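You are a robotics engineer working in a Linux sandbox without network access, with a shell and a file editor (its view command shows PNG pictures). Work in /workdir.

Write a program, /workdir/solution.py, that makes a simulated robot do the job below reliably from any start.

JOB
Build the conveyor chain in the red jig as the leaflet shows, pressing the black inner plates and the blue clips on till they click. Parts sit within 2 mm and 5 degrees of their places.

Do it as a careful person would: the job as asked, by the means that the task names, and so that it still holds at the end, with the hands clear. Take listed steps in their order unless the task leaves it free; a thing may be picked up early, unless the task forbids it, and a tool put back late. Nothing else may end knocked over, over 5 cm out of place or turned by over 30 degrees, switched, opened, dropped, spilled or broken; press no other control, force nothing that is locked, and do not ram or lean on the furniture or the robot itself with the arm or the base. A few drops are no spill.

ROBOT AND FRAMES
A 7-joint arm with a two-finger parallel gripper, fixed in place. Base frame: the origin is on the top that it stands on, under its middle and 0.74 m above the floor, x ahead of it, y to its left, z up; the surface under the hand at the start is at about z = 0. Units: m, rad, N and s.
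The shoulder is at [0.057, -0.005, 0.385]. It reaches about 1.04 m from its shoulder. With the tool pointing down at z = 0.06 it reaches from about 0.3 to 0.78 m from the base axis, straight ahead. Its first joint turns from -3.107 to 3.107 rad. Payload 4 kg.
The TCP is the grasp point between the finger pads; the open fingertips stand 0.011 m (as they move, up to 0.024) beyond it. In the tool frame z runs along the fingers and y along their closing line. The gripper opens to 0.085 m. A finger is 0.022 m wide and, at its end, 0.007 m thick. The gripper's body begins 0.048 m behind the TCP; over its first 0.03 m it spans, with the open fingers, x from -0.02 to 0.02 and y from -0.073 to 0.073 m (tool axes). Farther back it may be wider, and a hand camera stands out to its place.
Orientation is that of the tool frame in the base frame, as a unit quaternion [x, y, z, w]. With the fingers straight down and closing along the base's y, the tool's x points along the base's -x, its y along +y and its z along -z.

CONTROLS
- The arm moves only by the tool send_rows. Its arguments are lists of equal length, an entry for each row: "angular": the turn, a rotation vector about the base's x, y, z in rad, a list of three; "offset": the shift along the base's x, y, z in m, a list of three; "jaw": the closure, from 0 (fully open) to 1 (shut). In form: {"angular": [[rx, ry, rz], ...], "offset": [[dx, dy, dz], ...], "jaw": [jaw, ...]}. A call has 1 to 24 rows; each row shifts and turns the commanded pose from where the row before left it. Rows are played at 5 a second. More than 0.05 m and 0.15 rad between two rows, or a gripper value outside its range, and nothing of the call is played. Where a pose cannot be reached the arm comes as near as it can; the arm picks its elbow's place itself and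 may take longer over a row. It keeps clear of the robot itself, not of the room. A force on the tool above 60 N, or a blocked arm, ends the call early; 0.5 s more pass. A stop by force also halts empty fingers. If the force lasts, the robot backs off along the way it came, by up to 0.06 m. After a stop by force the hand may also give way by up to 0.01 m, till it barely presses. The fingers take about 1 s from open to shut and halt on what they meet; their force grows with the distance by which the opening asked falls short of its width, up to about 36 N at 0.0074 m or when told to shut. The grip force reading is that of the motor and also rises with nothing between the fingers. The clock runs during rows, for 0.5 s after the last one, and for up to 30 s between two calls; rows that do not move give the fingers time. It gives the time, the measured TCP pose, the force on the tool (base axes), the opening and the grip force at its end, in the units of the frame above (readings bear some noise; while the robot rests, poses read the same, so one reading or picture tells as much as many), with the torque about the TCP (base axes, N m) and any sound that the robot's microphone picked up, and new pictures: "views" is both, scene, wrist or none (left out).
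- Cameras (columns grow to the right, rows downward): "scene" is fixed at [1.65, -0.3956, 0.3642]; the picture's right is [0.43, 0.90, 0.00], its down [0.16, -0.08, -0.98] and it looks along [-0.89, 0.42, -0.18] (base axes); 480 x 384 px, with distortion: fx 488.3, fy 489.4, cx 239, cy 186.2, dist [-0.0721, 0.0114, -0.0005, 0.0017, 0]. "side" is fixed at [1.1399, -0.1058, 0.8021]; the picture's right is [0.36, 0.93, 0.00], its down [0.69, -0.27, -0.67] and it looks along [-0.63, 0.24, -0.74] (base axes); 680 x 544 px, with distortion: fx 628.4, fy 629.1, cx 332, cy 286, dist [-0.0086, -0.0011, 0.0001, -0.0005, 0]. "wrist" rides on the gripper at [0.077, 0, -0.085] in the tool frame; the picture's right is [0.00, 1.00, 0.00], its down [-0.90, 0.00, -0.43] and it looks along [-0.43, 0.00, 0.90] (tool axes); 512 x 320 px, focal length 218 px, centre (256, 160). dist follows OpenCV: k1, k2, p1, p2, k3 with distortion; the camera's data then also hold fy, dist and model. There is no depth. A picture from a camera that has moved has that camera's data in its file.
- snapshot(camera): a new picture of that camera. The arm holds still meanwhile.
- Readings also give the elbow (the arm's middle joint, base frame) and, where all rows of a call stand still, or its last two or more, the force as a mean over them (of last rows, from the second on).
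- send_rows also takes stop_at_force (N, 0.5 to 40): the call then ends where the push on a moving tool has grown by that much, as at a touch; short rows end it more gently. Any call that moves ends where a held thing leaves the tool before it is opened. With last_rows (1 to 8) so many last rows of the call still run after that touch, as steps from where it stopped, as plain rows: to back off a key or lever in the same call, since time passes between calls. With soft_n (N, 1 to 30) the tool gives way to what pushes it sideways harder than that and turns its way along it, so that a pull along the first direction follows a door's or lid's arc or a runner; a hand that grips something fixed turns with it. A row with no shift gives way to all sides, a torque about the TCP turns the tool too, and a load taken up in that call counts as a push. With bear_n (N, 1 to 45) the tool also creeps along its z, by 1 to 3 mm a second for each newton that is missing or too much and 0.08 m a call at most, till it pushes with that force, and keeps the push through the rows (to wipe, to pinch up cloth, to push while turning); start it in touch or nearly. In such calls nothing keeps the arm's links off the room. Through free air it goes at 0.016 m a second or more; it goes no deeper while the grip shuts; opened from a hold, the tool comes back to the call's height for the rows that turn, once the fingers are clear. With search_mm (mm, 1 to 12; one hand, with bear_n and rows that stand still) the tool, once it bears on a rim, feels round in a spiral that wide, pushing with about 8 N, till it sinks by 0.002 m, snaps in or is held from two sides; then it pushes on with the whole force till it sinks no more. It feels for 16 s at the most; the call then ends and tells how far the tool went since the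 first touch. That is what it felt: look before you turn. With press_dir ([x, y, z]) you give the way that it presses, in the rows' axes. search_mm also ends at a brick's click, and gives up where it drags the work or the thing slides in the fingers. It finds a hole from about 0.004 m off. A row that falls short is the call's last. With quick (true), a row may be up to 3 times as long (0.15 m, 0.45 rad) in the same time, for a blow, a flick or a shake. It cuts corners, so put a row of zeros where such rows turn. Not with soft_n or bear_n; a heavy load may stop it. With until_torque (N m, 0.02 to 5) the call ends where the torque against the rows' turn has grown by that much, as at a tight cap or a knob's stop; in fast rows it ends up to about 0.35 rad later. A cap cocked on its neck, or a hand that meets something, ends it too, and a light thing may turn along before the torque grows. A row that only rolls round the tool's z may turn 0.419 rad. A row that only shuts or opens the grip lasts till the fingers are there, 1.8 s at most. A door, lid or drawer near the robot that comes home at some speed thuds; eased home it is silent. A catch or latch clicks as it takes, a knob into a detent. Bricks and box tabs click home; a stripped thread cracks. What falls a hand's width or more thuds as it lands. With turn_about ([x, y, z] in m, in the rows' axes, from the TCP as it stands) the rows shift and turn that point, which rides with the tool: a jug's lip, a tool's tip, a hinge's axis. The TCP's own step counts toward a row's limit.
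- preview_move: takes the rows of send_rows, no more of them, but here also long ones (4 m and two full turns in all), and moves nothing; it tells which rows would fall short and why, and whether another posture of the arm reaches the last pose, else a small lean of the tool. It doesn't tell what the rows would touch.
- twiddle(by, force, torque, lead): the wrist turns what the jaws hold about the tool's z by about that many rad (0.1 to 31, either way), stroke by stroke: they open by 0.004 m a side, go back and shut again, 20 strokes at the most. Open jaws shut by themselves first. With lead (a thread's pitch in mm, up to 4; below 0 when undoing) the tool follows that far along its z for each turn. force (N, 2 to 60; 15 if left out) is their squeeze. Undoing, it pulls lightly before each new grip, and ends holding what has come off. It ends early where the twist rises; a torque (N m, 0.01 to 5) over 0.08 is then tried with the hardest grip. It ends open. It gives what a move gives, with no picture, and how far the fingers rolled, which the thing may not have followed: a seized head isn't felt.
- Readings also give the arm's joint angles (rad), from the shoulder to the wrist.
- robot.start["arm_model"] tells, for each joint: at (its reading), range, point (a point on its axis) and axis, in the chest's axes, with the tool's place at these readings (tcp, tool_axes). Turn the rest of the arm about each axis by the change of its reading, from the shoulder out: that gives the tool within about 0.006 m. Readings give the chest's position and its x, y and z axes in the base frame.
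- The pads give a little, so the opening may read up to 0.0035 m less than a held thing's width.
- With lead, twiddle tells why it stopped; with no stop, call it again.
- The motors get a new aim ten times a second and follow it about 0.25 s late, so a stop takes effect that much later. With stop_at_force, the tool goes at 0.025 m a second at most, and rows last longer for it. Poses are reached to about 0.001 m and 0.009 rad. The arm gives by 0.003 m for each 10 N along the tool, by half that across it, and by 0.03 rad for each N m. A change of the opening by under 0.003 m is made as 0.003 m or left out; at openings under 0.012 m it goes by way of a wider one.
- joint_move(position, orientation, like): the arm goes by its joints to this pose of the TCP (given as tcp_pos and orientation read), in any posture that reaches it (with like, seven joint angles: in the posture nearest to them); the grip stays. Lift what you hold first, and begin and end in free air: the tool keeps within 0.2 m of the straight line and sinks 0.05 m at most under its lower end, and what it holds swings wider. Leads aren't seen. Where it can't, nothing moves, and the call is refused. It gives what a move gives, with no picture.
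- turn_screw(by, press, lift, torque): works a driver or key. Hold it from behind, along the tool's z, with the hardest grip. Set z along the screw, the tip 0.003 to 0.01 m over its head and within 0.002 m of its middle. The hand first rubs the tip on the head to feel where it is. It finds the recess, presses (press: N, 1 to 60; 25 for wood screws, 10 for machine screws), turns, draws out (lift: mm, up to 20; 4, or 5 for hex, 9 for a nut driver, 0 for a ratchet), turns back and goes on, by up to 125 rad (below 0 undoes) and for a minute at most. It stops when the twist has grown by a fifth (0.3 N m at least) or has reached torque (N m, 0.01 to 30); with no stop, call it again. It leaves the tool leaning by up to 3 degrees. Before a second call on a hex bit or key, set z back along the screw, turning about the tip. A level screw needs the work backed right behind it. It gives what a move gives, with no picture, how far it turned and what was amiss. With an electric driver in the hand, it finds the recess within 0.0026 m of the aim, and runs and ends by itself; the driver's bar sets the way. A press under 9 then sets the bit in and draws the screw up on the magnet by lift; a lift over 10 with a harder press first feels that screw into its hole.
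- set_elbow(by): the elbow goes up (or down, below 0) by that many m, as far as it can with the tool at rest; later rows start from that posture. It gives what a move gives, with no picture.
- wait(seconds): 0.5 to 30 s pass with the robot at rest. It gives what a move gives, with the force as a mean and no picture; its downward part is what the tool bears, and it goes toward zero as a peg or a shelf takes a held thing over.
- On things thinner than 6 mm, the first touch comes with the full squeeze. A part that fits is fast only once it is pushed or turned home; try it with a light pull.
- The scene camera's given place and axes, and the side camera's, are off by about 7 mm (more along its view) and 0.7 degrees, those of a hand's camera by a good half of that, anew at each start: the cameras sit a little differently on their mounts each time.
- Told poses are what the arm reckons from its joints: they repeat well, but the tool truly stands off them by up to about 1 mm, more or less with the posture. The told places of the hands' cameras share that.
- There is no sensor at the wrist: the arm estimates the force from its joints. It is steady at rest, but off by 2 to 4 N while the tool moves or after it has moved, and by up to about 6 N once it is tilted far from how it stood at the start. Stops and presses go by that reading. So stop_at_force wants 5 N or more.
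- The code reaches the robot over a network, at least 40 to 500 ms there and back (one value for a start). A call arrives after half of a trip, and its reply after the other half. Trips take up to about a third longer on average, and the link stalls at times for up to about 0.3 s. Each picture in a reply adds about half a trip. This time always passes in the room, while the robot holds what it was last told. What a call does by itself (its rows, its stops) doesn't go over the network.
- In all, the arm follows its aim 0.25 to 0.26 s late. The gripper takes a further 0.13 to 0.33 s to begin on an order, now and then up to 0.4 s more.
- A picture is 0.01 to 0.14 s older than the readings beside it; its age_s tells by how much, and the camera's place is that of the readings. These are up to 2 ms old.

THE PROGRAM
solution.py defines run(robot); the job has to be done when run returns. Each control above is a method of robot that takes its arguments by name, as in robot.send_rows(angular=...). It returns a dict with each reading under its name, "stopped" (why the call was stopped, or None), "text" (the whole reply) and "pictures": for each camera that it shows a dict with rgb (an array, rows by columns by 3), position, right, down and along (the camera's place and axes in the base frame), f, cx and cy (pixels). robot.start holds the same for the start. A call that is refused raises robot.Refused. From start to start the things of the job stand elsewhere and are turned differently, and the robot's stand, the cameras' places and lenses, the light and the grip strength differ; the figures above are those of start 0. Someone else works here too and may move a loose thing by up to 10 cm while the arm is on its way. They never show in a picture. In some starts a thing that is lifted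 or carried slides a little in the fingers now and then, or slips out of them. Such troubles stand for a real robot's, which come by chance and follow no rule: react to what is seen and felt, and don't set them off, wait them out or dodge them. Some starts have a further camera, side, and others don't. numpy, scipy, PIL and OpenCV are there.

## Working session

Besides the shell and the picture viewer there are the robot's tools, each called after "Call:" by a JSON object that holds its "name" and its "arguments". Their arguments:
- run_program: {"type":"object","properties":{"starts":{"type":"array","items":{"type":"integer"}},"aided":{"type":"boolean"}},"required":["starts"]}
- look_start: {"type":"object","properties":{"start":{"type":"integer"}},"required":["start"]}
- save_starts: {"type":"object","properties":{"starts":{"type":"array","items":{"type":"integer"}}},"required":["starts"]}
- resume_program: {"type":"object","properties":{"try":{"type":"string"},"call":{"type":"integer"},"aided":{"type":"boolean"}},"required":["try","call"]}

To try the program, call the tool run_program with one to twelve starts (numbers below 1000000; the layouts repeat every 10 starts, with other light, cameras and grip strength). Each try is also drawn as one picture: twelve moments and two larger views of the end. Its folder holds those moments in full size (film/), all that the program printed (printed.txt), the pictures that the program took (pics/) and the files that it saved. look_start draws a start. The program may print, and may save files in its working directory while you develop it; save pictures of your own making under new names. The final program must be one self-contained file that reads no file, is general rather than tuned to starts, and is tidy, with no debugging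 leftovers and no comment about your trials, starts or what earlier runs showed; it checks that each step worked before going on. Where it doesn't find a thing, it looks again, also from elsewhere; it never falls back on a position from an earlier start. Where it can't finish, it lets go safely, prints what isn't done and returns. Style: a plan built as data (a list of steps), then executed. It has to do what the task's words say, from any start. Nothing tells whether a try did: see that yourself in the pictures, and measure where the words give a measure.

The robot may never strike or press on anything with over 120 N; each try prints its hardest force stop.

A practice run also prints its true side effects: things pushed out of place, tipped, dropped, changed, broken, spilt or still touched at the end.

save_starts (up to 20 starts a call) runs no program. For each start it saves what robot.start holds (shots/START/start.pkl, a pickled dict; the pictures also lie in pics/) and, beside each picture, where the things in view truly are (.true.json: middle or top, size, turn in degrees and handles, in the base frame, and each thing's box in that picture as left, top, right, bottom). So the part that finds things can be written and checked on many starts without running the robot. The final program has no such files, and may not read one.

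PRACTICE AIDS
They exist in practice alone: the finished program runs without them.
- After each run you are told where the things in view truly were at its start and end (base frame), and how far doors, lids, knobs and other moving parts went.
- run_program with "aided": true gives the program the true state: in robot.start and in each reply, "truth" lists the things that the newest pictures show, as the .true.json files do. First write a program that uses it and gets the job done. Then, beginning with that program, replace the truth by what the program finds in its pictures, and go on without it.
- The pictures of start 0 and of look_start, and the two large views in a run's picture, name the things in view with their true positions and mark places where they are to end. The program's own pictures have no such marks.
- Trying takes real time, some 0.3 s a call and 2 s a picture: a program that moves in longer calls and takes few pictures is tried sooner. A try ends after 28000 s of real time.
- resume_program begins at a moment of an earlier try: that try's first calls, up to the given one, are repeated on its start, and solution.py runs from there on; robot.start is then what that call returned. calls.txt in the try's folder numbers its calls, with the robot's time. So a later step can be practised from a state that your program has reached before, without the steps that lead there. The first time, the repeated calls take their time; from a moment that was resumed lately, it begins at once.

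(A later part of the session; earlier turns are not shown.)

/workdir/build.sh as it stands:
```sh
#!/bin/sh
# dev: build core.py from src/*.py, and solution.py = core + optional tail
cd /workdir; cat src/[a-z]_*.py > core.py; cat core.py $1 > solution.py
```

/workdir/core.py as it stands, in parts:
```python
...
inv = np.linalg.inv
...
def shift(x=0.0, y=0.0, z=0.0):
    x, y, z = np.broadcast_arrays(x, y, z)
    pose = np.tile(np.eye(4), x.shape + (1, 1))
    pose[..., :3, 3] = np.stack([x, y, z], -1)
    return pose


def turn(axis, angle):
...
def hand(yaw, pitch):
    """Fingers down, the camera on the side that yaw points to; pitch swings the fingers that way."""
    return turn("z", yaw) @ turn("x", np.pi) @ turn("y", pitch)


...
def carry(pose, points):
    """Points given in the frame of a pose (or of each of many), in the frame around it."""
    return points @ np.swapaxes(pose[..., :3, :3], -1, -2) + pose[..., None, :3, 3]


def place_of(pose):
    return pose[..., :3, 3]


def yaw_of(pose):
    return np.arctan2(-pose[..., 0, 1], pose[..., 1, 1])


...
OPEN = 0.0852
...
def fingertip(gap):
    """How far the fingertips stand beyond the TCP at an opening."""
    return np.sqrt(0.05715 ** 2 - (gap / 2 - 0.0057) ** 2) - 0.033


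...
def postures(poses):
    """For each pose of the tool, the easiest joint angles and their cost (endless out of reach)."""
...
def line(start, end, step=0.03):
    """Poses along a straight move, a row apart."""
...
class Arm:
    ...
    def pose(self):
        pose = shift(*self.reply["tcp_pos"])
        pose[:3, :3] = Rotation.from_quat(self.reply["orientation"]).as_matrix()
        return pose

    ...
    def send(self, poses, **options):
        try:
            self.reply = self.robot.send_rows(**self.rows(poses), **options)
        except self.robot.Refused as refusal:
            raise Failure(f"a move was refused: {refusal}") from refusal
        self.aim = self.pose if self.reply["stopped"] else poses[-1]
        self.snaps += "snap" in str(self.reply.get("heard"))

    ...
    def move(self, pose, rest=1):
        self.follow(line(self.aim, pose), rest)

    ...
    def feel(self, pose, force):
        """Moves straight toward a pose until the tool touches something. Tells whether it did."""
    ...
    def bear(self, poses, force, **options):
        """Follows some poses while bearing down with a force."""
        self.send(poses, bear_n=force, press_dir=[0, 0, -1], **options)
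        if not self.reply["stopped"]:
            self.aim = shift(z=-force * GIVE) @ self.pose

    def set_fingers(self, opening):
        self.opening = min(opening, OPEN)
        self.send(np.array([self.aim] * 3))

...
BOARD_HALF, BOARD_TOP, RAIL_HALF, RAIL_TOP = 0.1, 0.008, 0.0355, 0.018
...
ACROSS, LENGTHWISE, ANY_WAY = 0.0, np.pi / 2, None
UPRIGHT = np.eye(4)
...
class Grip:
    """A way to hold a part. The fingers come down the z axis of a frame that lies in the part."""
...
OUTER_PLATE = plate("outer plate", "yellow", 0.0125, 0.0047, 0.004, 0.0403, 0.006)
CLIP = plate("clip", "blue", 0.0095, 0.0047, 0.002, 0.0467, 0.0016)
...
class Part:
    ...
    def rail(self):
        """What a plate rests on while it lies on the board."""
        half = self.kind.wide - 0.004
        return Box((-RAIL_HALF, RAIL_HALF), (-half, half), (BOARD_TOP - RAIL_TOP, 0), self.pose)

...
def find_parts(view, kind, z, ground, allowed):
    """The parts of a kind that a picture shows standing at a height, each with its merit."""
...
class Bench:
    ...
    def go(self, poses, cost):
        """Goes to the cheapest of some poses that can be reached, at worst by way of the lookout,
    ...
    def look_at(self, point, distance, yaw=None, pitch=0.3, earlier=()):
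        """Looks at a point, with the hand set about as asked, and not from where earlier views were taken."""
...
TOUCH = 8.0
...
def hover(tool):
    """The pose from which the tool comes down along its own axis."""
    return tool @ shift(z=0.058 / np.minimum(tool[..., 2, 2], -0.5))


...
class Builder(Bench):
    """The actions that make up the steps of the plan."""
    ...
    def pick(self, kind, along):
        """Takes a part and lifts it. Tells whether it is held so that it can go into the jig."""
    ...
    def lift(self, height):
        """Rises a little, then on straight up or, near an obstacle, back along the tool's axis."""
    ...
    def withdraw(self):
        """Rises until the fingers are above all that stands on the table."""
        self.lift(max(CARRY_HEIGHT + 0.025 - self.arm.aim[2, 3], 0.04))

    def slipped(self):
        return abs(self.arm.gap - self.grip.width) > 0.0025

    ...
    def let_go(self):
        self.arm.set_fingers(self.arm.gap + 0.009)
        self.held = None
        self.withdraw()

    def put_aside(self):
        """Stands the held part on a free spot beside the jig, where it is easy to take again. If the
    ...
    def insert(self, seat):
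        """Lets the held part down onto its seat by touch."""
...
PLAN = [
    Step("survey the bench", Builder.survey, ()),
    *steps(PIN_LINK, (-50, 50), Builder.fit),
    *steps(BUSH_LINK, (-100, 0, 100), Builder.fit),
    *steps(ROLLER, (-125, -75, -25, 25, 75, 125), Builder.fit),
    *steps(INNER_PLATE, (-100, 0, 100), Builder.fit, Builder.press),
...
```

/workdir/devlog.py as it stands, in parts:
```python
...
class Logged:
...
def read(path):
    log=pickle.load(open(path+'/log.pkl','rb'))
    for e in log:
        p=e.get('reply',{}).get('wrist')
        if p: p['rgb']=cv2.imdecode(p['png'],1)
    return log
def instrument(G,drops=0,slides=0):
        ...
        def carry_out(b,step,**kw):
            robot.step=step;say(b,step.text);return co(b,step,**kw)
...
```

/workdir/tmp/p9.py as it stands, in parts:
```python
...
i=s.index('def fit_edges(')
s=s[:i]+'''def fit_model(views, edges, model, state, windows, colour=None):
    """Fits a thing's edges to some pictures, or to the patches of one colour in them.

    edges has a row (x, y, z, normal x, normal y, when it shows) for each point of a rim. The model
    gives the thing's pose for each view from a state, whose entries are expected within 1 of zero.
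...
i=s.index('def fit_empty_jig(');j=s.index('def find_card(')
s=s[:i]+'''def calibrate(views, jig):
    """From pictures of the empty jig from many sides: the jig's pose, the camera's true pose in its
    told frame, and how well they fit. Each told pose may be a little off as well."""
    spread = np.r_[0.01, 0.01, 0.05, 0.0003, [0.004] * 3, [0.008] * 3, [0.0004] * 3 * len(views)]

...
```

View /workdir/tmp/a.png

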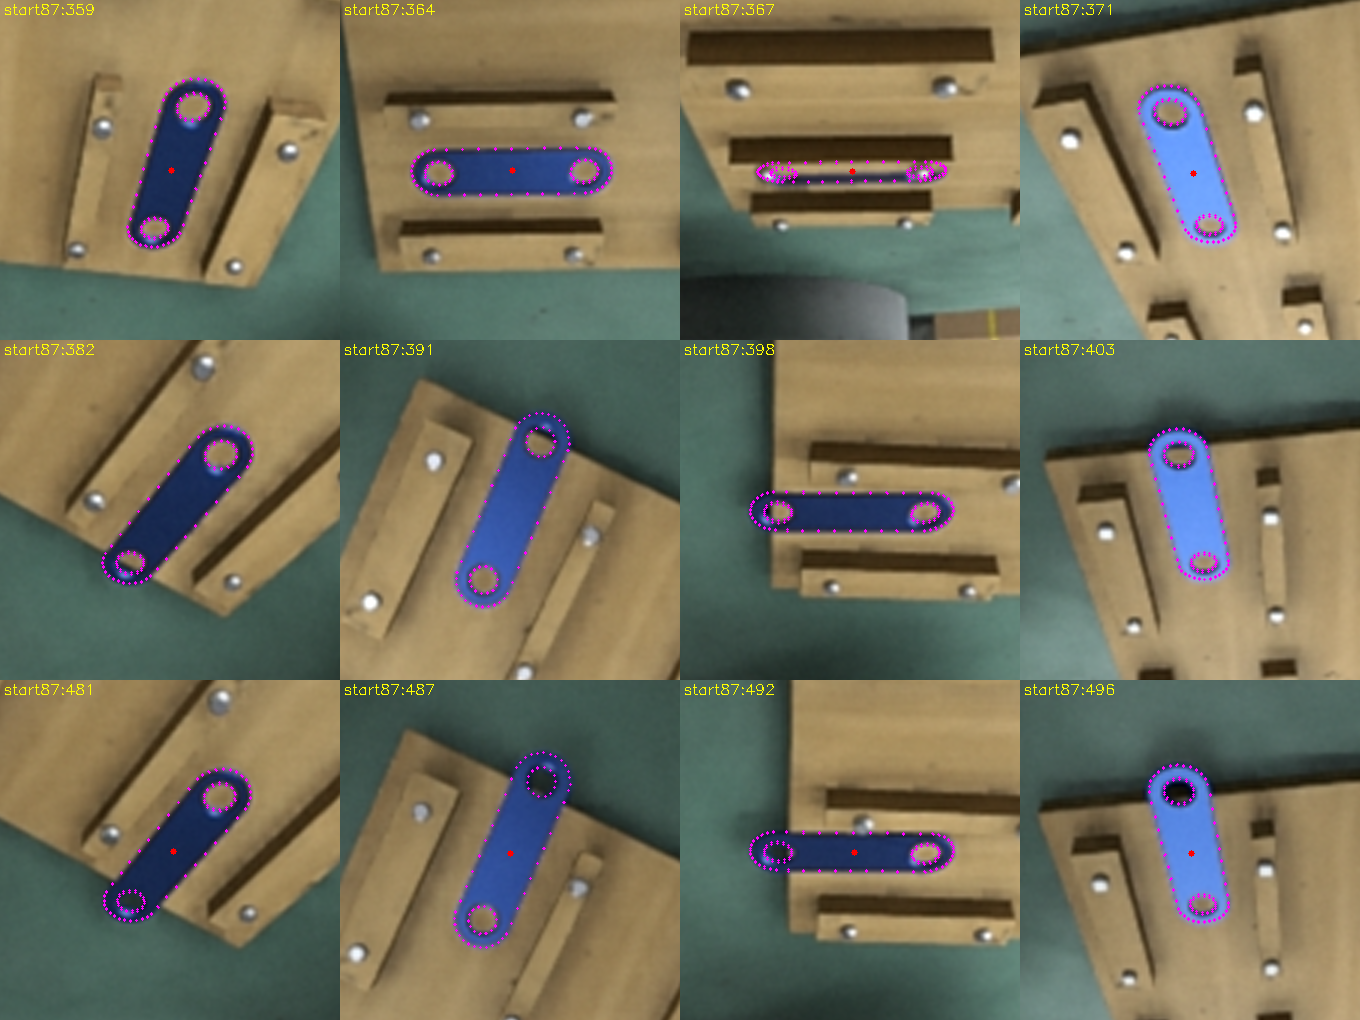

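```bash
cd /workdir && export OMP_NUM_THREADS=1
grep -E "grasp at" runs/029_start98/trace.txt | tail -2 | cut -c1-100; cat > tail_exp.py <<'E'


# ---- dev tail: experiments
__import__('sys').path.insert(0,'/workdir')
import devlog,builtins
def _truth(b,name,near):
    b.look_at(np.array(near)*(1,1,0),0.24)
    T=b.arm.reply['truth'];t=min([t for t in T if name in t['name']],key=lambda t:np.linalg.norm(np.array(t['centre'])-near))
    return t,T
def _locate(b,kind,near,z):
    v=b.look_at(np.array(near)*(1,1,0),0.2)
    f=find_parts(v,kind,z,'ground',lambda p:np.linalg.norm(p[:,:2]-near[:2],axis=1)<.06)
    return min((p for _,p in f),key=lambda p:np.linalg.norm(p.centre-near))
def _pinch(b,part,pitch,dx,extra=0.0,slack=.012):
    a=b.arm;w=2*part.kind.long
    tools=np.array([part.pose@turn('z',y)@hand(0,0)@shift(dx)@turn('y',pitch)@shift(-np.sign(pitch)*0,0,0) for y in (np.pi/2,-np.pi/2)])
    low=np.array([-np.sign(pitch)*0.011,0,fingertip(w)])
    tools=tools@shift(z=-fingertip(w));tools=shift(z=0.011*abs(np.sin(pitch)))@tools
    a.opening=min(w+slack,OPEN);i=b.go(hover(tools),postures(tools)[1]);tool=tools[i]
    a.move(tool@shift(z=-.03),rest=2);a.feel(shift(z=-.006)@tool,TOUCH);z0=a.pose[2,3]-tool[2,3]
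    if extra: a.move(shift(z=extra)@a.aim)
    inh=inv(a.pose)@part.pose;a.set_fingers(w-.009);g=a.gap;F=a.push
    ok=abs(g+.0002-w)<.0013
    if ok:
        b.grip=Grip(UPRIGHT,LENGTHWISE,w,0,0);b.held=Part(part.kind,inh)
        try: b.lift(.05)
        except Failure as e: builtins.print(e)
        ok=not b.slipped()
    builtins.print('pinch pitch %.2f dx %.0f extra %.1f: z0 %.1f gap %.1f F %.1f -> %.1f %s'%(pitch,dx*1e3,extra*1e3,z0*1e3,g*1e3,F,a.gap*1e3,ok))
    if not ok: b.held=None;a.set_fingers(OPEN);b.withdraw()
    return ok
def run(robot):
    b=Builder(robot);a=b.arm
    if not carry_out(b,PLAN[0]): return
    P=builtins.print
    for n in range(2):
        b.pick(OUTER_PLATE,.05);b.parts.append(b.put_aside())
    b.parts=[p for p in b.parts];b.pick(CLIP,.05);rail=b.fixtures[-1];part=b.put_aside();b.astray=None
    good=None
    for pitch,dx,extra in ((0,0,0),(0,0,.001),(.1,-.004,0),(.1,.004,0),(.2,-.006,0),(.2,.006,0),(.35,.007,0),(.35,-.007,0)):
        part=_locate(b,CLIP,part.centre,0)
        if _pinch(b,part,pitch,dx,extra):
            good=good or (pitch,dx,extra)
            a.feel(shift(z=-.06)@a.aim,TOUCH);b.let_go()
    part=_locate(b,CLIP,part.centre,0)
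    if not good or not _pinch(b,part,*good): return
    R=inv(rail.into);side=np.sign((rail.into@b.board)[1,3]);spot=R@shift(0,side*.026);spot[2,3]=BOARD_TOP
    tools=np.array([spot@turn('z',y)@inv(b.held.pose) for y in (0,np.pi)]);i=b.go(shift(z=.07)@tools,postures(tools)[1])
    a.feel(shift(z=-.004)@tools[i],TOUCH);b.let_go();c=place_of(spot);inw=np.sign((rail.into@b.board)[0,3])*R[:3,0]
    def state():
        t,T=_truth(b,'clip',c);I=[t_ for t_ in T if 'inner' in t_['name'] or 'clip' in t_['name'] and t_ is not t]
        return np.array(t['centre']),[np.array(i['centre']) for i in I]
    c,ref=state()
    for k,N in enumerate((2,2,3,3,4,4,6)):
        way=inw*.03*(1 if k%2==0 else -1)
        tools=shift(*c)@hand(yaw_of(R)+np.array([0,np.pi]),0)@shift(z=-fingertip(0.));i=b.go(shift(z=.068)@tools,postures(tools)[1])
        a.set_fingers(0);a.feel(shift(z=-.004)@tools[i],TOUCH);F0=a.reply['ft_force']
        a.bear(np.concatenate([[a.aim]*4,line(a.aim,shift(*way)@a.aim,.0025)]),N);F=a.reply['ft_force'];b.withdraw();a.opening=OPEN
        c2,ref2=state();P('drag N',N,'part',((c2-c)*1e3).round().tolist(),'board',[((y-x)*1e3).round().tolist() for x,y in zip(ref,ref2)],F0,F);c,ref=c2,ref2
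run=devlog.instrument(globals())
E
./build.sh tail_exp.py
```

```text
477  1104  grasp at [-0.003, 0.289, 0.018] cost 6.9 grip 0 pitch -0.1 direct 1 q=[1.6, 0.7, -0.4, 2.
505  1172  grasp at [0.22, 0.295, 0.0] cost 18.0 grip 0 pitch 0.7 direct 1 q=[1.7, 1.0, -0.3, 2.3, -
```

Call:
{"name": "run_program", "arguments": {"starts": [85,89], "aided": true}}

```text
start 85: the program ran to its end; ended at 291 s after 130 calls; force stops 0; side effects: none; picture: runs/030_start85/film.png
truly, at the start (base frame, m): pin link middle [0.709, -0.293, 0.02], turned -67.0 degrees; outer plate middle [0.263, 0.111, 0.02], turned -45.0 degrees; pin link middle [0.645, -0.503, 0.02], turned -112.0 degrees; outer plate middle [0.34, 0.189, 0.02], turned -45.0 degrees; bush link middle [0.803, -0.193, 0.012], turned -75.0 degrees; bush link middle [0.393, -0.23, 0.012], turned -116.0 degrees; bush link middle [0.62, -0.342, 0.012], turned -90.0 degrees; nylon roller middle [0.455, 0.307, 0.008], turned -85.0 degrees; nylon roller middle [0.625, -0.158, 0.008], turned -62.0 degrees; nylon roller middle [0.447, 0.031, 0.008], turned -104.0 degrees; nylon roller middle [0.332, -0.196, 0.008], turned 44.0 degrees; nylon roller middle [0.505, -0.017, 0.008], turned -82.0 degrees; nylon roller middle [0.522, -0.093, 0.008], turned -111.0 degrees; push-on clip middle [0.301, 0.15, 0.019], turned -45.0 degrees; push-on clip middle [0.379, 0.228, 0.019], turned -45.0 degrees; inner plate middle [0.338, 0.036, 0.02], turned -45.0 degrees
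truly, at the end (base frame, m): pin link middle [0.709, -0.293, 0.02], turned -67.0 degrees; outer plate middle [0.263, 0.111, 0.02], turned -45.0 degrees; pin link middle [0.645, -0.503, 0.02], turned -112.0 degrees; outer plate middle [0.471, -0.335, 0.002], turned -90.0 degrees; bush link middle [0.803, -0.193, 0.012], turned -75.0 degrees; bush link middle [0.393, -0.23, 0.012], turned -116.0 degrees; bush link middle [0.62, -0.342, 0.012], turned -90.0 degrees; nylon roller middle [0.455, 0.307, 0.008], turned -85.0 degrees; nylon roller middle [0.625, -0.158, 0.008], turned -62.0 degrees; nylon roller middle [0.447, 0.031, 0.008], turned -104.0 degrees; nylon roller middle [0.332, -0.196, 0.008], turned 44.0 degrees; nylon roller middle [0.505, -0.017, 0.008], turned -82.0 degrees; nylon roller middle [0.522, -0.093, 0.008], turned -111.0 degrees; push-on clip middle [0.301, 0.15, 0.019], turned -45.0 degrees; push-on clip middle [0.619, -0.082, 0.001], turned 46.0 degrees; inner plate middle [0.338, 0.036, 0.02], turned -45.0 degrees
pinch pitch 0.00 dx 0 extra 0.0: z0 -4.4 gap 59.2 F 15.0 -> 59.2 False
pinch pitch 0.00 dx 0 extra 1.0: z0 -4.7 gap 56.7 F 0.8 -> 56.7 False
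pinch pitch 0.10 dx -4 extra 0.0: z0 -4.3 gap 58.0 F 16.6 -> 58.0 False
pinch pitch 0.10 dx 4 extra 0.0: z0 -4.6 gap 58.0 F 18.9 -> 58.0 False
pinch pitch 0.20 dx -6 extra 0.0: z0 -4.3 gap 58.3 F 15.9 -> 58.3 False
pinch pitch 0.20 dx 6 extra 0.0: z0 -4.4 gap 58.3 F 17.3 -> 58.3 False
pinch pitch 0.35 dx 7 extra 0.0: z0 -4.3 gap 57.3 F 1.9 -> 57.3 False
pinch pitch 0.35 dx -7 extra 0.0: z0 -4.3 gap 60.5 F 0.4 -> 60.5 False
real time 269 s, calls 132

start 89: the program ran to its end; ended at 330 s after 129 calls; force stops 0; side effects: none; picture: runs/030_start89/film.png
truly, at the start (base frame, m): pin link middle [0.8, 0.035, 0.02], turned 112.0 degrees; outer plate middle [0.171, 0.226, 0.02], turned 8.0 degrees; pin link middle [0.713, 0.174, 0.02], turned 40.0 degrees; outer plate middle [0.156, 0.335, 0.02], turned 8.0 degrees; bush link middle [0.481, 0.066, 0.012], turned 164.0 degrees; bush link middle [0.588, 0.364, 0.012], turned -170.0 degrees; bush link middle [0.765, 0.271, 0.012], turned 117.0 degrees; nylon roller middle [0.561, 0.166, 0.008], turned -32.0 degrees; nylon roller middle [0.408, 0.076, 0.008], turned -154.0 degrees; nylon roller middle [0.502, 0.158, 0.008], turned 149.0 degrees; nylon roller middle [0.84, 0.18, 0.008], turned -143.0 degrees; nylon roller middle [0.447, 0.122, 0.008], turned 61.0 degrees; nylon roller middle [0.614, 0.436, 0.008], turned 78.0 degrees; push-on clip middle [0.163, 0.28, 0.019], turned 8.0 degrees; push-on clip middle [0.148, 0.389, 0.019], turned 8.0 degrees; inner plate middle [0.276, 0.24, 0.02], turned 8.0 degrees
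truly, at the end (base frame, m): pin link middle [0.8, 0.035, 0.02], turned 112.0 degrees; outer plate middle [0.171, 0.226, 0.02], turned 8.0 degrees; pin link middle [0.713, 0.174, 0.02], turned 40.0 degrees; outer plate middle [0.42, 0.345, 0.002], turned 0.0 degrees; bush link middle [0.481, 0.066, 0.012], turned 164.0 degrees; bush link middle [0.588, 0.364, 0.012], turned -170.0 degrees; bush link middle [0.765, 0.271, 0.012], turned 117.0 degrees; nylon roller middle [0.561, 0.166, 0.008], turned -32.0 degrees; nylon roller middle [0.408, 0.076, 0.008], turned -154.0 degrees; nylon roller middle [0.502, 0.158, 0.008], turned 149.0 degrees; nylon roller middle [0.84, 0.18, 0.008], turned -143.0 degrees; nylon roller middle [0.447, 0.122, 0.008], turned 61.0 degrees; nylon roller middle [0.614, 0.436, 0.008], turned 78.0 degrees; push-on clip middle [0.163, 0.28, 0.019], turned 8.0 degrees; push-on clip middle [0.636, 0.102, 0.001], turned 1.0 degrees; inner plate middle [0.276, 0.24, 0.02], turned 8.0 degrees
pinch pitch 0.00 dx 0 extra 0.0: z0 -3.4 gap 58.4 F 17.9 -> 58.4 False
pinch pitch 0.00 dx 0 extra 1.0: z0 -3.6 gap 58.9 F 15.9 -> 58.9 False
pinch pitch 0.10 dx -4 extra 0.0: z0 -3.5 gap 59.5 F 17.4 -> 59.5 False
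pinch pitch 0.10 dx 4 extra 0.0: z0 -3.2 gap 57.6 F 4.0 -> 57.6 False
pinch pitch 0.20 dx -6 extra 0.0: z0 -3.3 gap 58.4 F 13.6 -> 58.4 False
pinch pitch 0.20 dx 6 extra 0.0: z0 -3.4 gap 60.8 F 9.0 -> 60.8 False
pinch pitch 0.35 dx 7 extra 0.0: z0 -3.0 gap 58.9 F 12.2 -> 58.9 False
pinch pitch 0.35 dx -7 extra 0.0: z0 -3.1 gap 60.0 F -0.1 -> 60.0 False
real time 293 s, calls 131
```

```bash
cd /workdir && python3 - <<'E'
s=open('tail_exp.py').read()
s=s.replace("def _pinch(b,part,pitch,dx,extra=0.0,slack=.012):\n    a=b.arm;w=2*part.kind.long","def _pinch(b,part,pitch,dx,extra=0.0,across=0,slack=.012):\n    a=b.arm;w=2*(part.kind.wide if across else part.kind.long)")
s=s.replace("for y in (np.pi/2,-np.pi/2)])\n    low","for y in ((0,np.pi) if across else (np.pi/2,-np.pi/2))])\n    low")
s=s.replace("a.feel(shift(z=-.006)@tool,TOUCH);z0","a.feel(shift(z=-.009)@tool,TOUCH);z0")
s=s.replace("    if extra: a.move(shift(z=extra)@a.aim)\n","    F0=a.push;zt=a.pose[2,3];za=a.aim[2,3]-zt;rise=fingertip(w)-fingertip(a.gap)+extra\n    a.send(np.array([shift(z=rise)@a.aim]*2));F1=a.push;got=a.pose[2,3]-zt\n")
s=s.replace("builtins.print('pinch pitch","builtins.print('ac',across,'rise %.1f got %.1f aim %.1f F %.1f %.1f'%(rise*1e3,got*1e3,za*1e3,F0,F1),'pinch pitch")
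s=s.replace("for pitch,dx,extra in ((0,0,0),(0,0,.001),(.1,-.004,0),(.1,.004,0),(.2,-.006,0),(.2,.006,0),(.35,.007,0),(.35,-.007,0)):","for pitch,dx,extra,ac in ((0,0,0,0),(0,0,-.001,0),(0,0,.0006,0),(0,0,-.002,0),(.2,-.008,0,0),(.2,.008,0,0),(0,0,0,1),(0,0,.0006,1),(0,0,-.001,1)):")
s=s.replace("if _pinch(b,part,pitch,dx,extra):\n            good=good or (pitch,dx,extra)","if _pinch(b,part,pitch,dx,extra,ac):\n            good=good or (not ac and (pitch,dx,extra))")
s=s.replace("    for n in range(2):\n        b.pick(OUTER_PLATE,.05);b.parts.append(b.put_aside())\n","    for n in range(2):\n        b.pick(OUTER_PLATE,.05);q=b.put_aside();b.fixtures.append(q.box)\n")
open('tail_exp.py','w').write(s)
E
./build.sh tail_exp.py
```

```text
(no output)
```

Call:
{"name": "run_program", "arguments": {"starts": [85,89], "aided": true}}

```text
start 85: the program ran to its end; ended at 350 s after 162 calls; force stops 0; side effects: none; picture: runs/031_start85/film.png
truly, at the start (base frame, m): pin link middle [0.709, -0.293, 0.02], turned -67.0 degrees; outer plate middle [0.263, 0.111, 0.02], turned -45.0 degrees; pin link middle [0.645, -0.503, 0.02], turned -112.0 degrees; outer plate middle [0.34, 0.189, 0.02], turned -45.0 degrees; bush link middle [0.803, -0.193, 0.012], turned -75.0 degrees; bush link middle [0.393, -0.23, 0.012], turned -116.0 degrees; bush link middle [0.62, -0.342, 0.012], turned -90.0 degrees; nylon roller middle [0.455, 0.307, 0.008], turned -85.0 degrees; nylon roller middle [0.625, -0.158, 0.008], turned -62.0 degrees; nylon roller middle [0.447, 0.031, 0.008], turned -104.0 degrees; nylon roller middle [0.332, -0.196, 0.008], turned 44.0 degrees; nylon roller middle [0.505, -0.017, 0.008], turned -82.0 degrees; nylon roller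 middle [0.522, -0.093, 0.008], turned -111.0 degrees; push-on clip middle [0.301, 0.15, 0.019], turned -45.0 degrees; push-on clip middle [0.379, 0.228, 0.019], turned -45.0 degrees; inner plate middle [0.338, 0.036, 0.02], turned -45.0 degrees
truly, at the end (base frame, m): pin link middle [0.709, -0.293, 0.02], turned -67.0 degrees; outer plate middle [0.582, -0.054, 0.002], turned 91.0 degrees; pin link middle [0.645, -0.503, 0.02], turned -112.0 degrees; outer plate middle [0.472, -0.337, 0.002], turned -90.0 degrees; bush link middle [0.803, -0.193, 0.012], turned -75.0 degrees; bush link middle [0.393, -0.23, 0.012], turned -116.0 degrees; bush link middle [0.62, -0.342, 0.012], turned -90.0 degrees; nylon roller middle [0.455, 0.307, 0.008], turned -85.0 degrees; nylon roller middle [0.625, -0.158, 0.008], turned -62.0 degrees; nylon roller middle [0.447, 0.031, 0.008], turned -104.0 degrees; nylon roller middle [0.332, -0.196, 0.008], turned 44.0 degrees; nylon roller middle [0.505, -0.017, 0.008], turned -82.0 degrees; nylon roller middle [0.522, -0.093, 0.008], turned -111.0 degrees; push-on clip middle [0.301, 0.15, 0.019], turned -45.0 degrees; push-on clip middle [0.718, -0.168, 0.001], turned -87.0 degrees; inner plate middle [0.338, 0.036, 0.02], turned -45.0 degrees
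ac 0 rise 4.0 got 3.4 aim 0.0 F 0.5 -3.3 pinch pitch 0.00 dx 0 extra 0.0: z0 -4.0 gap 60.1 F 5.9 -> 60.1 False
ac 0 rise 3.2 got 3.0 aim 0.0 F 1.2 -1.5 pinch pitch 0.00 dx 0 extra -1.0: z0 -4.2 gap 60.8 F 5.6 -> 60.8 False
ac 0 rise 4.7 got 4.4 aim 0.0 F 0.9 -0.6 pinch pitch 0.00 dx 0 extra 0.6: z0 -4.0 gap 56.7 F 3.3 -> 56.7 False
ac 0 rise 2.2 got 2.1 aim 0.0 F 0.9 0.5 pinch pitch 0.00 dx 0 extra -2.0: z0 -4.2 gap 57.7 F 9.2 -> 57.7 False
ac 0 rise 4.1 got 3.1 aim -0.2 F 1.0 -0.7 pinch pitch 0.20 dx -8 extra 0.0: z0 -4.1 gap 60.5 F 4.7 -> 60.5 False
ac 0 rise 4.5 got 0.3 aim -4.3 F 5.8 -0.1 pinch pitch 0.20 dx 8 extra 0.0: z0 -4.7 gap 57.3 F 1.9 -> 57.3 False
ac 1 rise 0.7 got 0.0 aim 0.0 F -0.5 -0.9 pinch pitch 0.00 dx 0 extra 0.0: z0 -0.8 gap 9.3 F 2.6 -> 9.3 False
ac 1 rise 1.3 got 1.2 aim 0.0 F 1.6 0.1 pinch pitch 0.00 dx 0 extra 0.6: z0 -1.0 gap 9.9 F 4.3 -> 9.9 False
ac 1 rise -0.3 got 0.0 aim 0.0 F 1.0 0.7 pinch pitch 0.00 dx 0 extra -1.0: z0 -1.0 gap 10.5 F 3.5 -> 10.5 False
real time 250 s, calls 163

start 89: the program ran to its end; ended at 372 s after 147 calls; force stops 0; side effects: none; picture: runs/031_start89/film.png
truly, at the start (base frame, m): pin link middle [0.8, 0.035, 0.02], turned 112.0 degrees; outer plate middle [0.171, 0.226, 0.02], turned 8.0 degrees; pin link middle [0.713, 0.174, 0.02], turned 40.0 degrees; outer plate middle [0.156, 0.335, 0.02], turned 8.0 degrees; bush link middle [0.481, 0.066, 0.012], turned 164.0 degrees; bush link middle [0.588, 0.364, 0.012], turned -170.0 degrees; bush link middle [0.765, 0.271, 0.012], turned 117.0 degrees; nylon roller middle [0.561, 0.166, 0.008], turned -32.0 degrees; nylon roller middle [0.408, 0.076, 0.008], turned -154.0 degrees; nylon roller middle [0.502, 0.158, 0.008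], turned 149.0 degrees; nylon roller middle [0.84, 0.18, 0.008], turned -143.0 degrees; nylon roller middle [0.447, 0.122, 0.008], turned 61.0 degrees; nylon roller middle [0.614, 0.436, 0.008], turned 78.0 degrees; push-on clip middle [0.163, 0.28, 0.019], turned 8.0 degrees; push-on clip middle [0.148, 0.389, 0.019], turned 8.0 degrees; inner plate middle [0.276, 0.24, 0.02], turned 8.0 degrees
truly, at the end (base frame, m): pin link middle [0.8, 0.035, 0.02], turned 112.0 degrees; outer plate middle [0.621, 0.095, 0.002], turned 0.0 degrees; pin link middle [0.713, 0.174, 0.02], turned 40.0 degrees; outer plate middle [0.421, 0.345, 0.002], turned 0.0 degrees; bush link middle [0.481, 0.066, 0.012], turned 164.0 degrees; bush link middle [0.588, 0.364, 0.012], turned -170.0 degrees; bush link middle [0.765, 0.271, 0.012], turned 117.0 degrees; nylon roller middle [0.561, 0.166, 0.008], turned -32.0 degrees; nylon roller middle [0.408, 0.076, 0.008], turned -154.0 degrees; nylon roller middle [0.502, 0.158, 0.008], turned 149.0 degrees; nylon roller middle [0.84, 0.18, 0.008], turned -143.0 degrees; nylon roller middle [0.447, 0.122, 0.008], turned 61.0 degrees; nylon roller middle [0.614, 0.436, 0.008], turned 78.0 degrees; push-on clip middle [0.163, 0.28, 0.019], turned 8.0 degrees; push-on clip middle [0.343, 0.139, 0.001], turned 47.0 degrees; inner plate middle [0.276, 0.24, 0.02], turned 8.0 degrees
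ac 0 rise 4.0 got 3.4 aim 0.0 F 1.4 -0.7 pinch pitch 0.00 dx 0 extra 0.0: z0 -3.2 gap 60.8 F -1.1 -> 60.8 False
ac 0 rise 3.1 got 3.2 aim -0.0 F 2.6 -0.7 pinch pitch 0.00 dx 0 extra -1.0: z0 -3.4 gap 57.6 F 14.2 -> 57.6 False
ac 0 rise 1.6 got -2.1 aim -0.0 F 8.0 -0.8 pinch pitch 0.00 dx 0 extra 0.6: z0 -0.6 gap 57.9 F 16.7 -> 57.9 False
ac 0 rise -0.8 got -2.8 aim 0.0 F 7.7 2.1 pinch pitch 0.00 dx 0 extra -2.0: z0 -0.6 gap 57.3 F 27.4 -> 57.3 False
ac 0 rise 2.2 got -0.4 aim 0.0 F 11.0 -0.7 pinch pitch 0.20 dx -8 extra 0.0: z0 -1.4 gap 59.5 F 12.0 -> 59.5 False
ac 0 rise 4.1 got 3.8 aim 0.1 F 3.1 0.1 pinch pitch 0.20 dx 8 extra 0.0: z0 -3.5 gap 58.4 F 1.1 -> 58.4 False
ac 1 rise 0.7 got 0.4 aim -0.0 F -0.6 -1.1 pinch pitch 0.00 dx 0 extra 0.0: z0 -0.2 gap 8.8 F 4.6 -> 8.8 False
ac 1 rise 1.3 got 0.9 aim 0.0 F 0.1 -0.7 pinch pitch 0.00 dx 0 extra 0.6: z0 0.0 gap 9.6 F 4.0 -> 9.6 False
ac 1 rise -0.3 got 0.0 aim 0.0 F 1.1 0.5 pinch pitch 0.00 dx 0 extra -1.0: z0 -0.2 gap 9.1 F 6.2 -> 9.1 False
real time 268 s, calls 149
```

```bash
cd /workdir && export OMP_NUM_THREADS=1
cat tmp/gr.py | head -20; python3 - <<'E'
s=open('tail_exp.py').read()
s=s.replace("in ((0,0,0,0),(0,0,-.001,0),(0,0,.0006,0),(0,0,-.002,0),(.2,-.008,0,0),(.2,.008,0,0),(0,0,0,1),(0,0,.0006,1),(0,0,-.001,1)):","in ((.7,1,0,0),(.7,1,-.002,0),(.5,1,0,0),(.9,1,0,0),(.35,1,0,0),(-.5,1,0,0),(.2,1,0,1),(.35,1,0,1),(.5,1,0,1)):")
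s=s.replace("""    tools=np.array([part.pose@turn('z',y)@hand(0,0)@shift(dx)@turn('y',pitch)@shift(-np.sign(pitch)*0,0,0) for y in""","""    tools=np.array([part.pose@hand(y,pitch)@shift(-np.sign(pitch)*.0105) for y in""")
s=s.replace("tools=tools@shift(z=-fingertip(w));tools=shift(z=0.011*abs(np.sin(pitch)))@tools","tools=tools@shift(z=-fingertip(w));low=carry(tools[0],np.array([[x,0,fingertip(w)] for x in (-.011,.011)]))[:,2]\n    if low.min()<part.pose[2,3]-.001: tools=tools@shift(np.sign(pitch)*.021)")
s=s.replace("a.move(tool@shift(z=-.03),rest=2);a.feel(shift(z=-.009)@tool,TOUCH)","ext=fingertip(w)-fingertip(a.opening);tool=tool@shift(z=ext);a.move(tool@shift(z=-.03),rest=2);a.move(shift(z=.008)@tool,rest=2);a.feel(shift(z=-.006)@tool,TOUCH)")
s=s.replace("a.send(np.array([shift(z=rise)@a.aim]*2))","a.send(np.array([a.aim@shift(z=-rise)]*2))")
i=s.index("    part=_locate(b,CLIP,part.centre,0)\n    if not good");j=s.index("    R=inv(rail.into)")
s=s[:i]+"    b.fixtures.append(part.box);b.pick(CLIP,.05);rail=b.fixtures[-1]\n"+s[j:]
s=s.replace("spot[2,3]=BOARD_TOP","spot[2,3]=.026").replace("a.feel(shift(z=-.004)@tools[i],TOUCH);b.let_go();c=","a.feel(tools[i],TOUCH);b.let_go();c=")
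open('tail_exp.py','w').write(s)
E
./build.sh tail_exp.py; grep -h "grasp at" runs/02[6-9]_*/trace.txt | awk '{print}' | grep -E "0\.0(08)?\] cost" | wc -l; python3 tmp/gr.py runs/027* runs/028* 2>&1 | grep -i clip | cut -c1-170 | head -40
```

```text
"usage: gr.py RUN... : each grasp of a flat part off the table: where the fingers stood against the true part"
import sys;sys.path.insert(0,'/workdir')
from dev import *
for d in sys.argv[1:]:
    R=Run('runs/'+d);C=R.calls
    for i,e in enumerate(C):
        kw=e['kw']
        if e['name']=='send_rows' and len(kw['jaw'])==3 and min(kw['jaw'])==1 and 'stop_at_force' in C[i-1]['kw']:
            j=max(p for p in R.pics if p<i);T=R.state(i-1);g0=C[i-1]['reply'];g1=e['reply'];T1=R.state(i)
            L=[t for t in C[j]['reply']['truth'] if t['name'] in NAME and NAME[t['name']] in BOARD_KINDS]
            if not L: continue
            t=min(L,key=lambda t:np.linalg.norm(t['centre']-T[:3,3]))
            if np.linalg.norm(t['centre']-T[:3,3])>.04 or (t['centre'][2]>.015 and g1['finger_gap']>.015): continue
            P=true_pose(t);tip=carry(inv(P)@T,np.array([[0,0,fingertip(g1['finger_gap'] if g1['finger_gap']>.01 else .025)]]))[0]
            print(d[4:],i,t['name'][:7],'z %.3f tilt %d'%(t['centre'][2],t.get('tilt',0)),'tip',(tip*1e3).round(1),'axis',(inv(P)@T)[:3,2].round(2),'yaw %.2f'%wrap(yaw_of(inv(P)@T@turn('x',np.pi)),np.pi),'stop',bool(g0['stopped']),'gap %.1f>%.1f'%(g0['finger_gap']*1e3,g1['finger_gap']*1e3),'fz %.0f>%.0f dz %.1f'%(g0['ft_force'][2],g1['ft_force'][2],1e3*(T1-T)[2,3]))
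192
```

Call:
{"name": "run_program", "arguments": {"starts": [85,89], "aided": true}}

```text
start 85: the program ran to its end; ended at 551 s after 231 calls; force stops 0; side effects: none; picture: runs/032_start85/film.png
truly, at the start (base frame, m): pin link middle [0.709, -0.293, 0.02], turned -67.0 degrees; outer plate middle [0.263, 0.111, 0.02], turned -45.0 degrees; pin link middle [0.645, -0.503, 0.02], turned -112.0 degrees; outer plate middle [0.34, 0.189, 0.02], turned -45.0 degrees; bush link middle [0.803, -0.193, 0.012], turned -75.0 degrees; bush link middle [0.393, -0.23, 0.012], turned -116.0 degrees; bush link middle [0.62, -0.342, 0.012], turned -90.0 degrees; nylon roller middle [0.455, 0.307, 0.008], turned -85.0 degrees; nylon roller middle [0.625, -0.158, 0.008], turned -62.0 degrees; nylon roller middle [0.447, 0.031, 0.008], turned -104.0 degrees; nylon roller middle [0.332, -0.196, 0.008], turned 44.0 degrees; nylon roller middle [0.505, -0.017, 0.008], turned -82.0 degrees; nylon roller middle [0.522, -0.093, 0.008], turned -111.0 degrees; push-on clip middle [0.301, 0.15, 0.019], turned -45.0 degrees; push-on clip middle [0.379, 0.228, 0.019], turned -45.0 degrees; inner plate middle [0.338, 0.036, 0.02], turned -45.0 degrees
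truly, at the end (base frame, m): pin link middle [0.709, -0.293, 0.02], turned -67.0 degrees; outer plate middle [0.582, -0.053, 0.002], turned 90.0 degrees; pin link middle [0.645, -0.503, 0.02], turned -112.0 degrees; outer plate middle [0.472, -0.337, 0.002], turned 0.0 degrees; bush link middle [0.803, -0.193, 0.012], turned -75.0 degrees; bush link middle [0.393, -0.23, 0.012], turned -116.0 degrees; bush link middle [0.62, -0.342, 0.012], turned -90.0 degrees; nylon roller middle [0.455, 0.307, 0.008], turned -85.0 degrees; nylon roller middle [0.625, -0.158, 0.008], turned -62.0 degrees; nylon roller middle [0.447, 0.031, 0.008], turned -104.0 degrees; nylon roller middle [0.332, -0.196, 0.008], turned 44.0 degrees; nylon roller middle [0.505, -0.017, 0.008], turned -82.0 degrees; nylon roller middle [0.522, -0.093, 0.008], turned -111.0 degrees; push-on clip middle [0.332, 0.157, 0.009], turned -44.0 degrees; push-on clip middle [0.728, -0.174, 0.001], turned -80.0 degrees; inner plate middle [0.338, 0.036, 0.02], turned -45.0 degrees
ac 0 rise 3.8 got 2.7 aim -0.0 F 4.2 -0.2 pinch pitch 0.70 dx 1000 extra 0.0: z0 0.3 gap 60.5 F 0.9 -> 60.5 False
ac 0 rise -1.2 got -2.4 aim 0.0 F 3.1 4.0 pinch pitch 0.70 dx 1000 extra -2.0: z0 2.4 gap 60.1 F -0.1 -> 60.1 False
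ac 0 rise 4.1 got 3.2 aim 0.0 F 0.9 0.1 pinch pitch 0.50 dx 1000 extra 0.0: z0 0.0 gap 60.5 F 4.8 -> 60.5 False
ac 0 rise 4.1 got 1.8 aim -0.0 F 1.4 1.2 pinch pitch 0.90 dx 1000 extra 0.0: z0 -0.0 gap 60.5 F 3.7 -> 60.5 False
ac 0 rise 4.1 got 3.5 aim -0.0 F 1.1 0.7 pinch pitch 0.35 dx 1000 extra 0.0: z0 -0.5 gap 60.5 F 5.7 -> 60.5 False
ac 0 rise 4.1 got 3.0 aim 0.0 F 2.9 3.2 pinch pitch -0.50 dx 1000 extra 0.0: z0 -0.1 gap 60.5 F 6.4 -> 60.5 False
ac 1 rise 0.7 got 0.5 aim -0.0 F 0.8 -0.2 pinch pitch 0.20 dx 1000 extra 0.0: z0 -0.1 gap 18.9 F -0.3 -> 18.9 True
ac 1 rise 0.7 got 0.0 aim 0.0 F -1.2 -1.3 pinch pitch 0.35 dx 1000 extra 0.0: z0 -0.1 gap 18.9 F -1.5 -> 18.9 True
ac 1 rise 0.7 got 0.0 aim 0.0 F 0.3 -0.1 pinch pitch 0.50 dx 1000 extra 0.0: z0 -0.0 gap 18.9 F 2.2 -> 18.9 True
drag N 2 part [9.0, -9.0, 0.0] board [[0.0, 0.0, 0.0], [0.0, 0.0, 0.0]] [1.8, 0.2, 1.0] [-1.2, 1.1, -0.1]
drag N 2 part [-8.0, 7.0, 0.0] board [[0.0, 0.0, 0.0], [0.0, 0.0, 0.0]] [-0.5, 0.7, 2.3] [-1.4, 0.4, 3.5]
drag N 3 part [13.0, -12.0, 0.0] board [[0.0, 0.0, 0.0], [0.0, 0.0, 0.0]] [0.5, 1.9, 0.6] [-3.9, 1.3, 2.9]
drag N 3 part [-16.0, 16.0, 0.0] board [[0.0, 0.0, 0.0], [0.0, 0.0, 0.0]] [-0.8, 1.5, -1.9] [0.1, 1.5, 2.8]
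drag N 4 part [11.0, -11.0, 0.0] board [[0.0, 0.0, 0.0], [0.0, 0.0, 0.0]] [-0.6, -1.1, -0.7] [-1.2, 0.9, 4.6]
drag N 4 part [-14.0, 15.0, 0.0] board [[0.0, 0.0, 0.0], [0.0, 0.0, 0.0]] [1.2, -0.2, 1.1] [0.3, -0.3, 4.7]
drag N 6 part [18.0, -17.0, 0.0] board [[0.0, 0.0, 0.0], [0.0, 0.0, 0.0]] [-1.9, 1.4, -0.2] [-4.4, 3.5, 6.3]
real time 533 s, calls 233

start 89: the program ran to its end; ended at 667 s after 262 calls; force stops 0; side effects: none; picture: runs/032_start89/film.png
truly, at the start (base frame, m): pin link middle [0.8, 0.035, 0.02], turned 112.0 degrees; outer plate middle [0.171, 0.226, 0.02], turned 8.0 degrees; pin link middle [0.713, 0.174, 0.02], turned 40.0 degrees; outer plate middle [0.156, 0.335, 0.02], turned 8.0 degrees; bush link middle [0.481, 0.066, 0.012], turned 164.0 degrees; bush link middle [0.588, 0.364, 0.012], turned -170.0 degrees; bush link middle [0.765, 0.271, 0.012], turned 117.0 degrees; nylon roller middle [0.561, 0.166, 0.008], turned -32.0 degrees; nylon roller middle [0.408, 0.076, 0.008], turned -154.0 degrees; nylon roller middle [0.502, 0.158, 0.008], turned 149.0 degrees; nylon roller middle [0.84, 0.18, 0.008], turned -143.0 degrees; nylon roller middle [0.447, 0.122, 0.008], turned 61.0 degrees; nylon roller middle [0.614, 0.436, 0.008], turned 78.0 degrees; push-on clip middle [0.163, 0.28, 0.019], turned 8.0 degrees; push-on clip middle [0.148, 0.389, 0.019], turned 8.0 degrees; inner plate middle [0.276, 0.24, 0.02], turned 8.0 degrees
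truly, at the end (base frame, m): pin link middle [0.8, 0.035, 0.02], turned 112.0 degrees; outer plate middle [0.62, 0.096, 0.002], turned 0.0 degrees; pin link middle [0.713, 0.174, 0.02], turned 40.0 degrees; outer plate middle [0.421, 0.345, 0.002], turned -1.0 degrees; bush link middle [0.481, 0.066, 0.012], turned 164.0 degrees; bush link middle [0.588, 0.364, 0.012], turned -170.0 degrees; bush link middle [0.765, 0.271, 0.012], turned 117.0 degrees; nylon roller middle [0.561, 0.166, 0.008], turned -32.0 degrees; nylon roller middle [0.408, 0.076, 0.008], turned -154.0 degrees; nylon roller middle [0.502, 0.158, 0.008], turned 149.0 degrees; nylon roller middle [0.84, 0.18, 0.008], turned -143.0 degrees; nylon roller middle [0.447, 0.122, 0.008], turned 61.0 degrees; nylon roller middle [0.614, 0.436, 0.008], turned 78.0 degrees; push-on clip middle [0.182, 0.31, 0.009], turned 8.0 degrees; push-on clip middle [0.35, 0.123, 0.001], turned 37.0 degrees; inner plate middle [0.276, 0.24, 0.02], turned 8.0 degrees
ac 0 rise 4.0 got 3.0 aim 0.0 F -1.4 -1.8 pinch pitch 0.70 dx 1000 extra 0.0: z0 0.1 gap 57.6 F 5.2 -> 57.6 False
ac 0 rise 2.1 got 1.0 aim 0.0 F -0.2 -1.7 pinch pitch 0.70 dx 1000 extra -2.0: z0 0.4 gap 68.8 F 4.7 -> 68.8 True
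ac 0 rise 4.1 got 3.0 aim -0.0 F 2.4 0.8 pinch pitch 0.50 dx 1000 extra 0.0: z0 0.9 gap 57.3 F 10.6 -> 57.3 False
ac 0 rise 4.3 got 2.2 aim -0.0 F -0.3 -2.5 pinch pitch 0.90 dx 1000 extra 0.0: z0 0.1 gap 60.5 F 1.8 -> 60.5 False
ac 0 rise 1.2 got -2.0 aim 0.0 F 10.7 1.0 pinch pitch 0.35 dx 1000 extra 0.0: z0 3.6 gap 57.6 F 6.6 -> 57.6 False
ac 0 rise 4.1 got 3.4 aim -0.0 F 2.3 -0.6 pinch pitch -0.50 dx 1000 extra 0.0: z0 0.9 gap 57.3 F 6.9 -> 57.3 False
ac 1 rise 0.7 got 0.8 aim -0.0 F 0.2 -0.4 pinch pitch 0.20 dx 1000 extra 0.0: z0 0.7 gap 18.9 F -0.6 -> 18.9 True
ac 1 rise 0.7 got 0.0 aim -0.0 F -0.7 -0.8 pinch pitch 0.35 dx 1000 extra 0.0: z0 0.5 gap 18.4 F -0.4 -> 18.4 True
ac 1 rise 0.7 got 0.9 aim 0.0 F 1.1 0.5 pinch pitch 0.50 dx 1000 extra 0.0: z0 0.6 gap 18.9 F 0.6 -> 18.9 True
drag N 2 part [22.0, 3.0, 0.0] board [[0.0, 0.0, 0.0], [0.0, 0.0, 0.0]] [1.3, -2.7, -1.2] [-0.6, -1.5, 1.7]
drag N 2 part [-22.0, -3.0, 0.0] board [[0.0, 0.0, 0.0], [0.0, 0.0, 0.0]] [1.6, -2.6, -0.9] [3.5, -1.6, 6.4]
drag N 3 part [20.0, 3.0, 0.0] board [[0.0, 0.0, 0.0], [0.0, 0.0, 0.0]] [0.6, -2.5, -0.4] [-1.6, -0.9, 2.6]
drag N 3 part [-18.0, -1.0, 0.0] board [[0.0, 0.0, 0.0], [0.0, 0.0, 0.0]] [2.5, -1.3, -0.6] [2.6, -1.1, 1.8]
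drag N 4 part [21.0, 1.0, 0.0] board [[0.0, 0.0, 0.0], [0.0, 0.0, 0.0]] [1.8, -1.6, 1.0] [-1.5, -1.7, 5.6]
drag N 4 part [-25.0, -2.0, 0.0] board [[0.0, 0.0, 0.0], [0.0, 0.0, 0.0]] [0.7, -3.0, -0.5] [3.7, -1.4, 4.9]
drag N 6 part [24.0, 3.0, 0.0] board [[0.0, 0.0, 0.0], [0.0, 0.0, 0.0]] [2.1, -2.7, 0.9] [-1.8, -1.8, 5.3]
real time 615 s, calls 264
```

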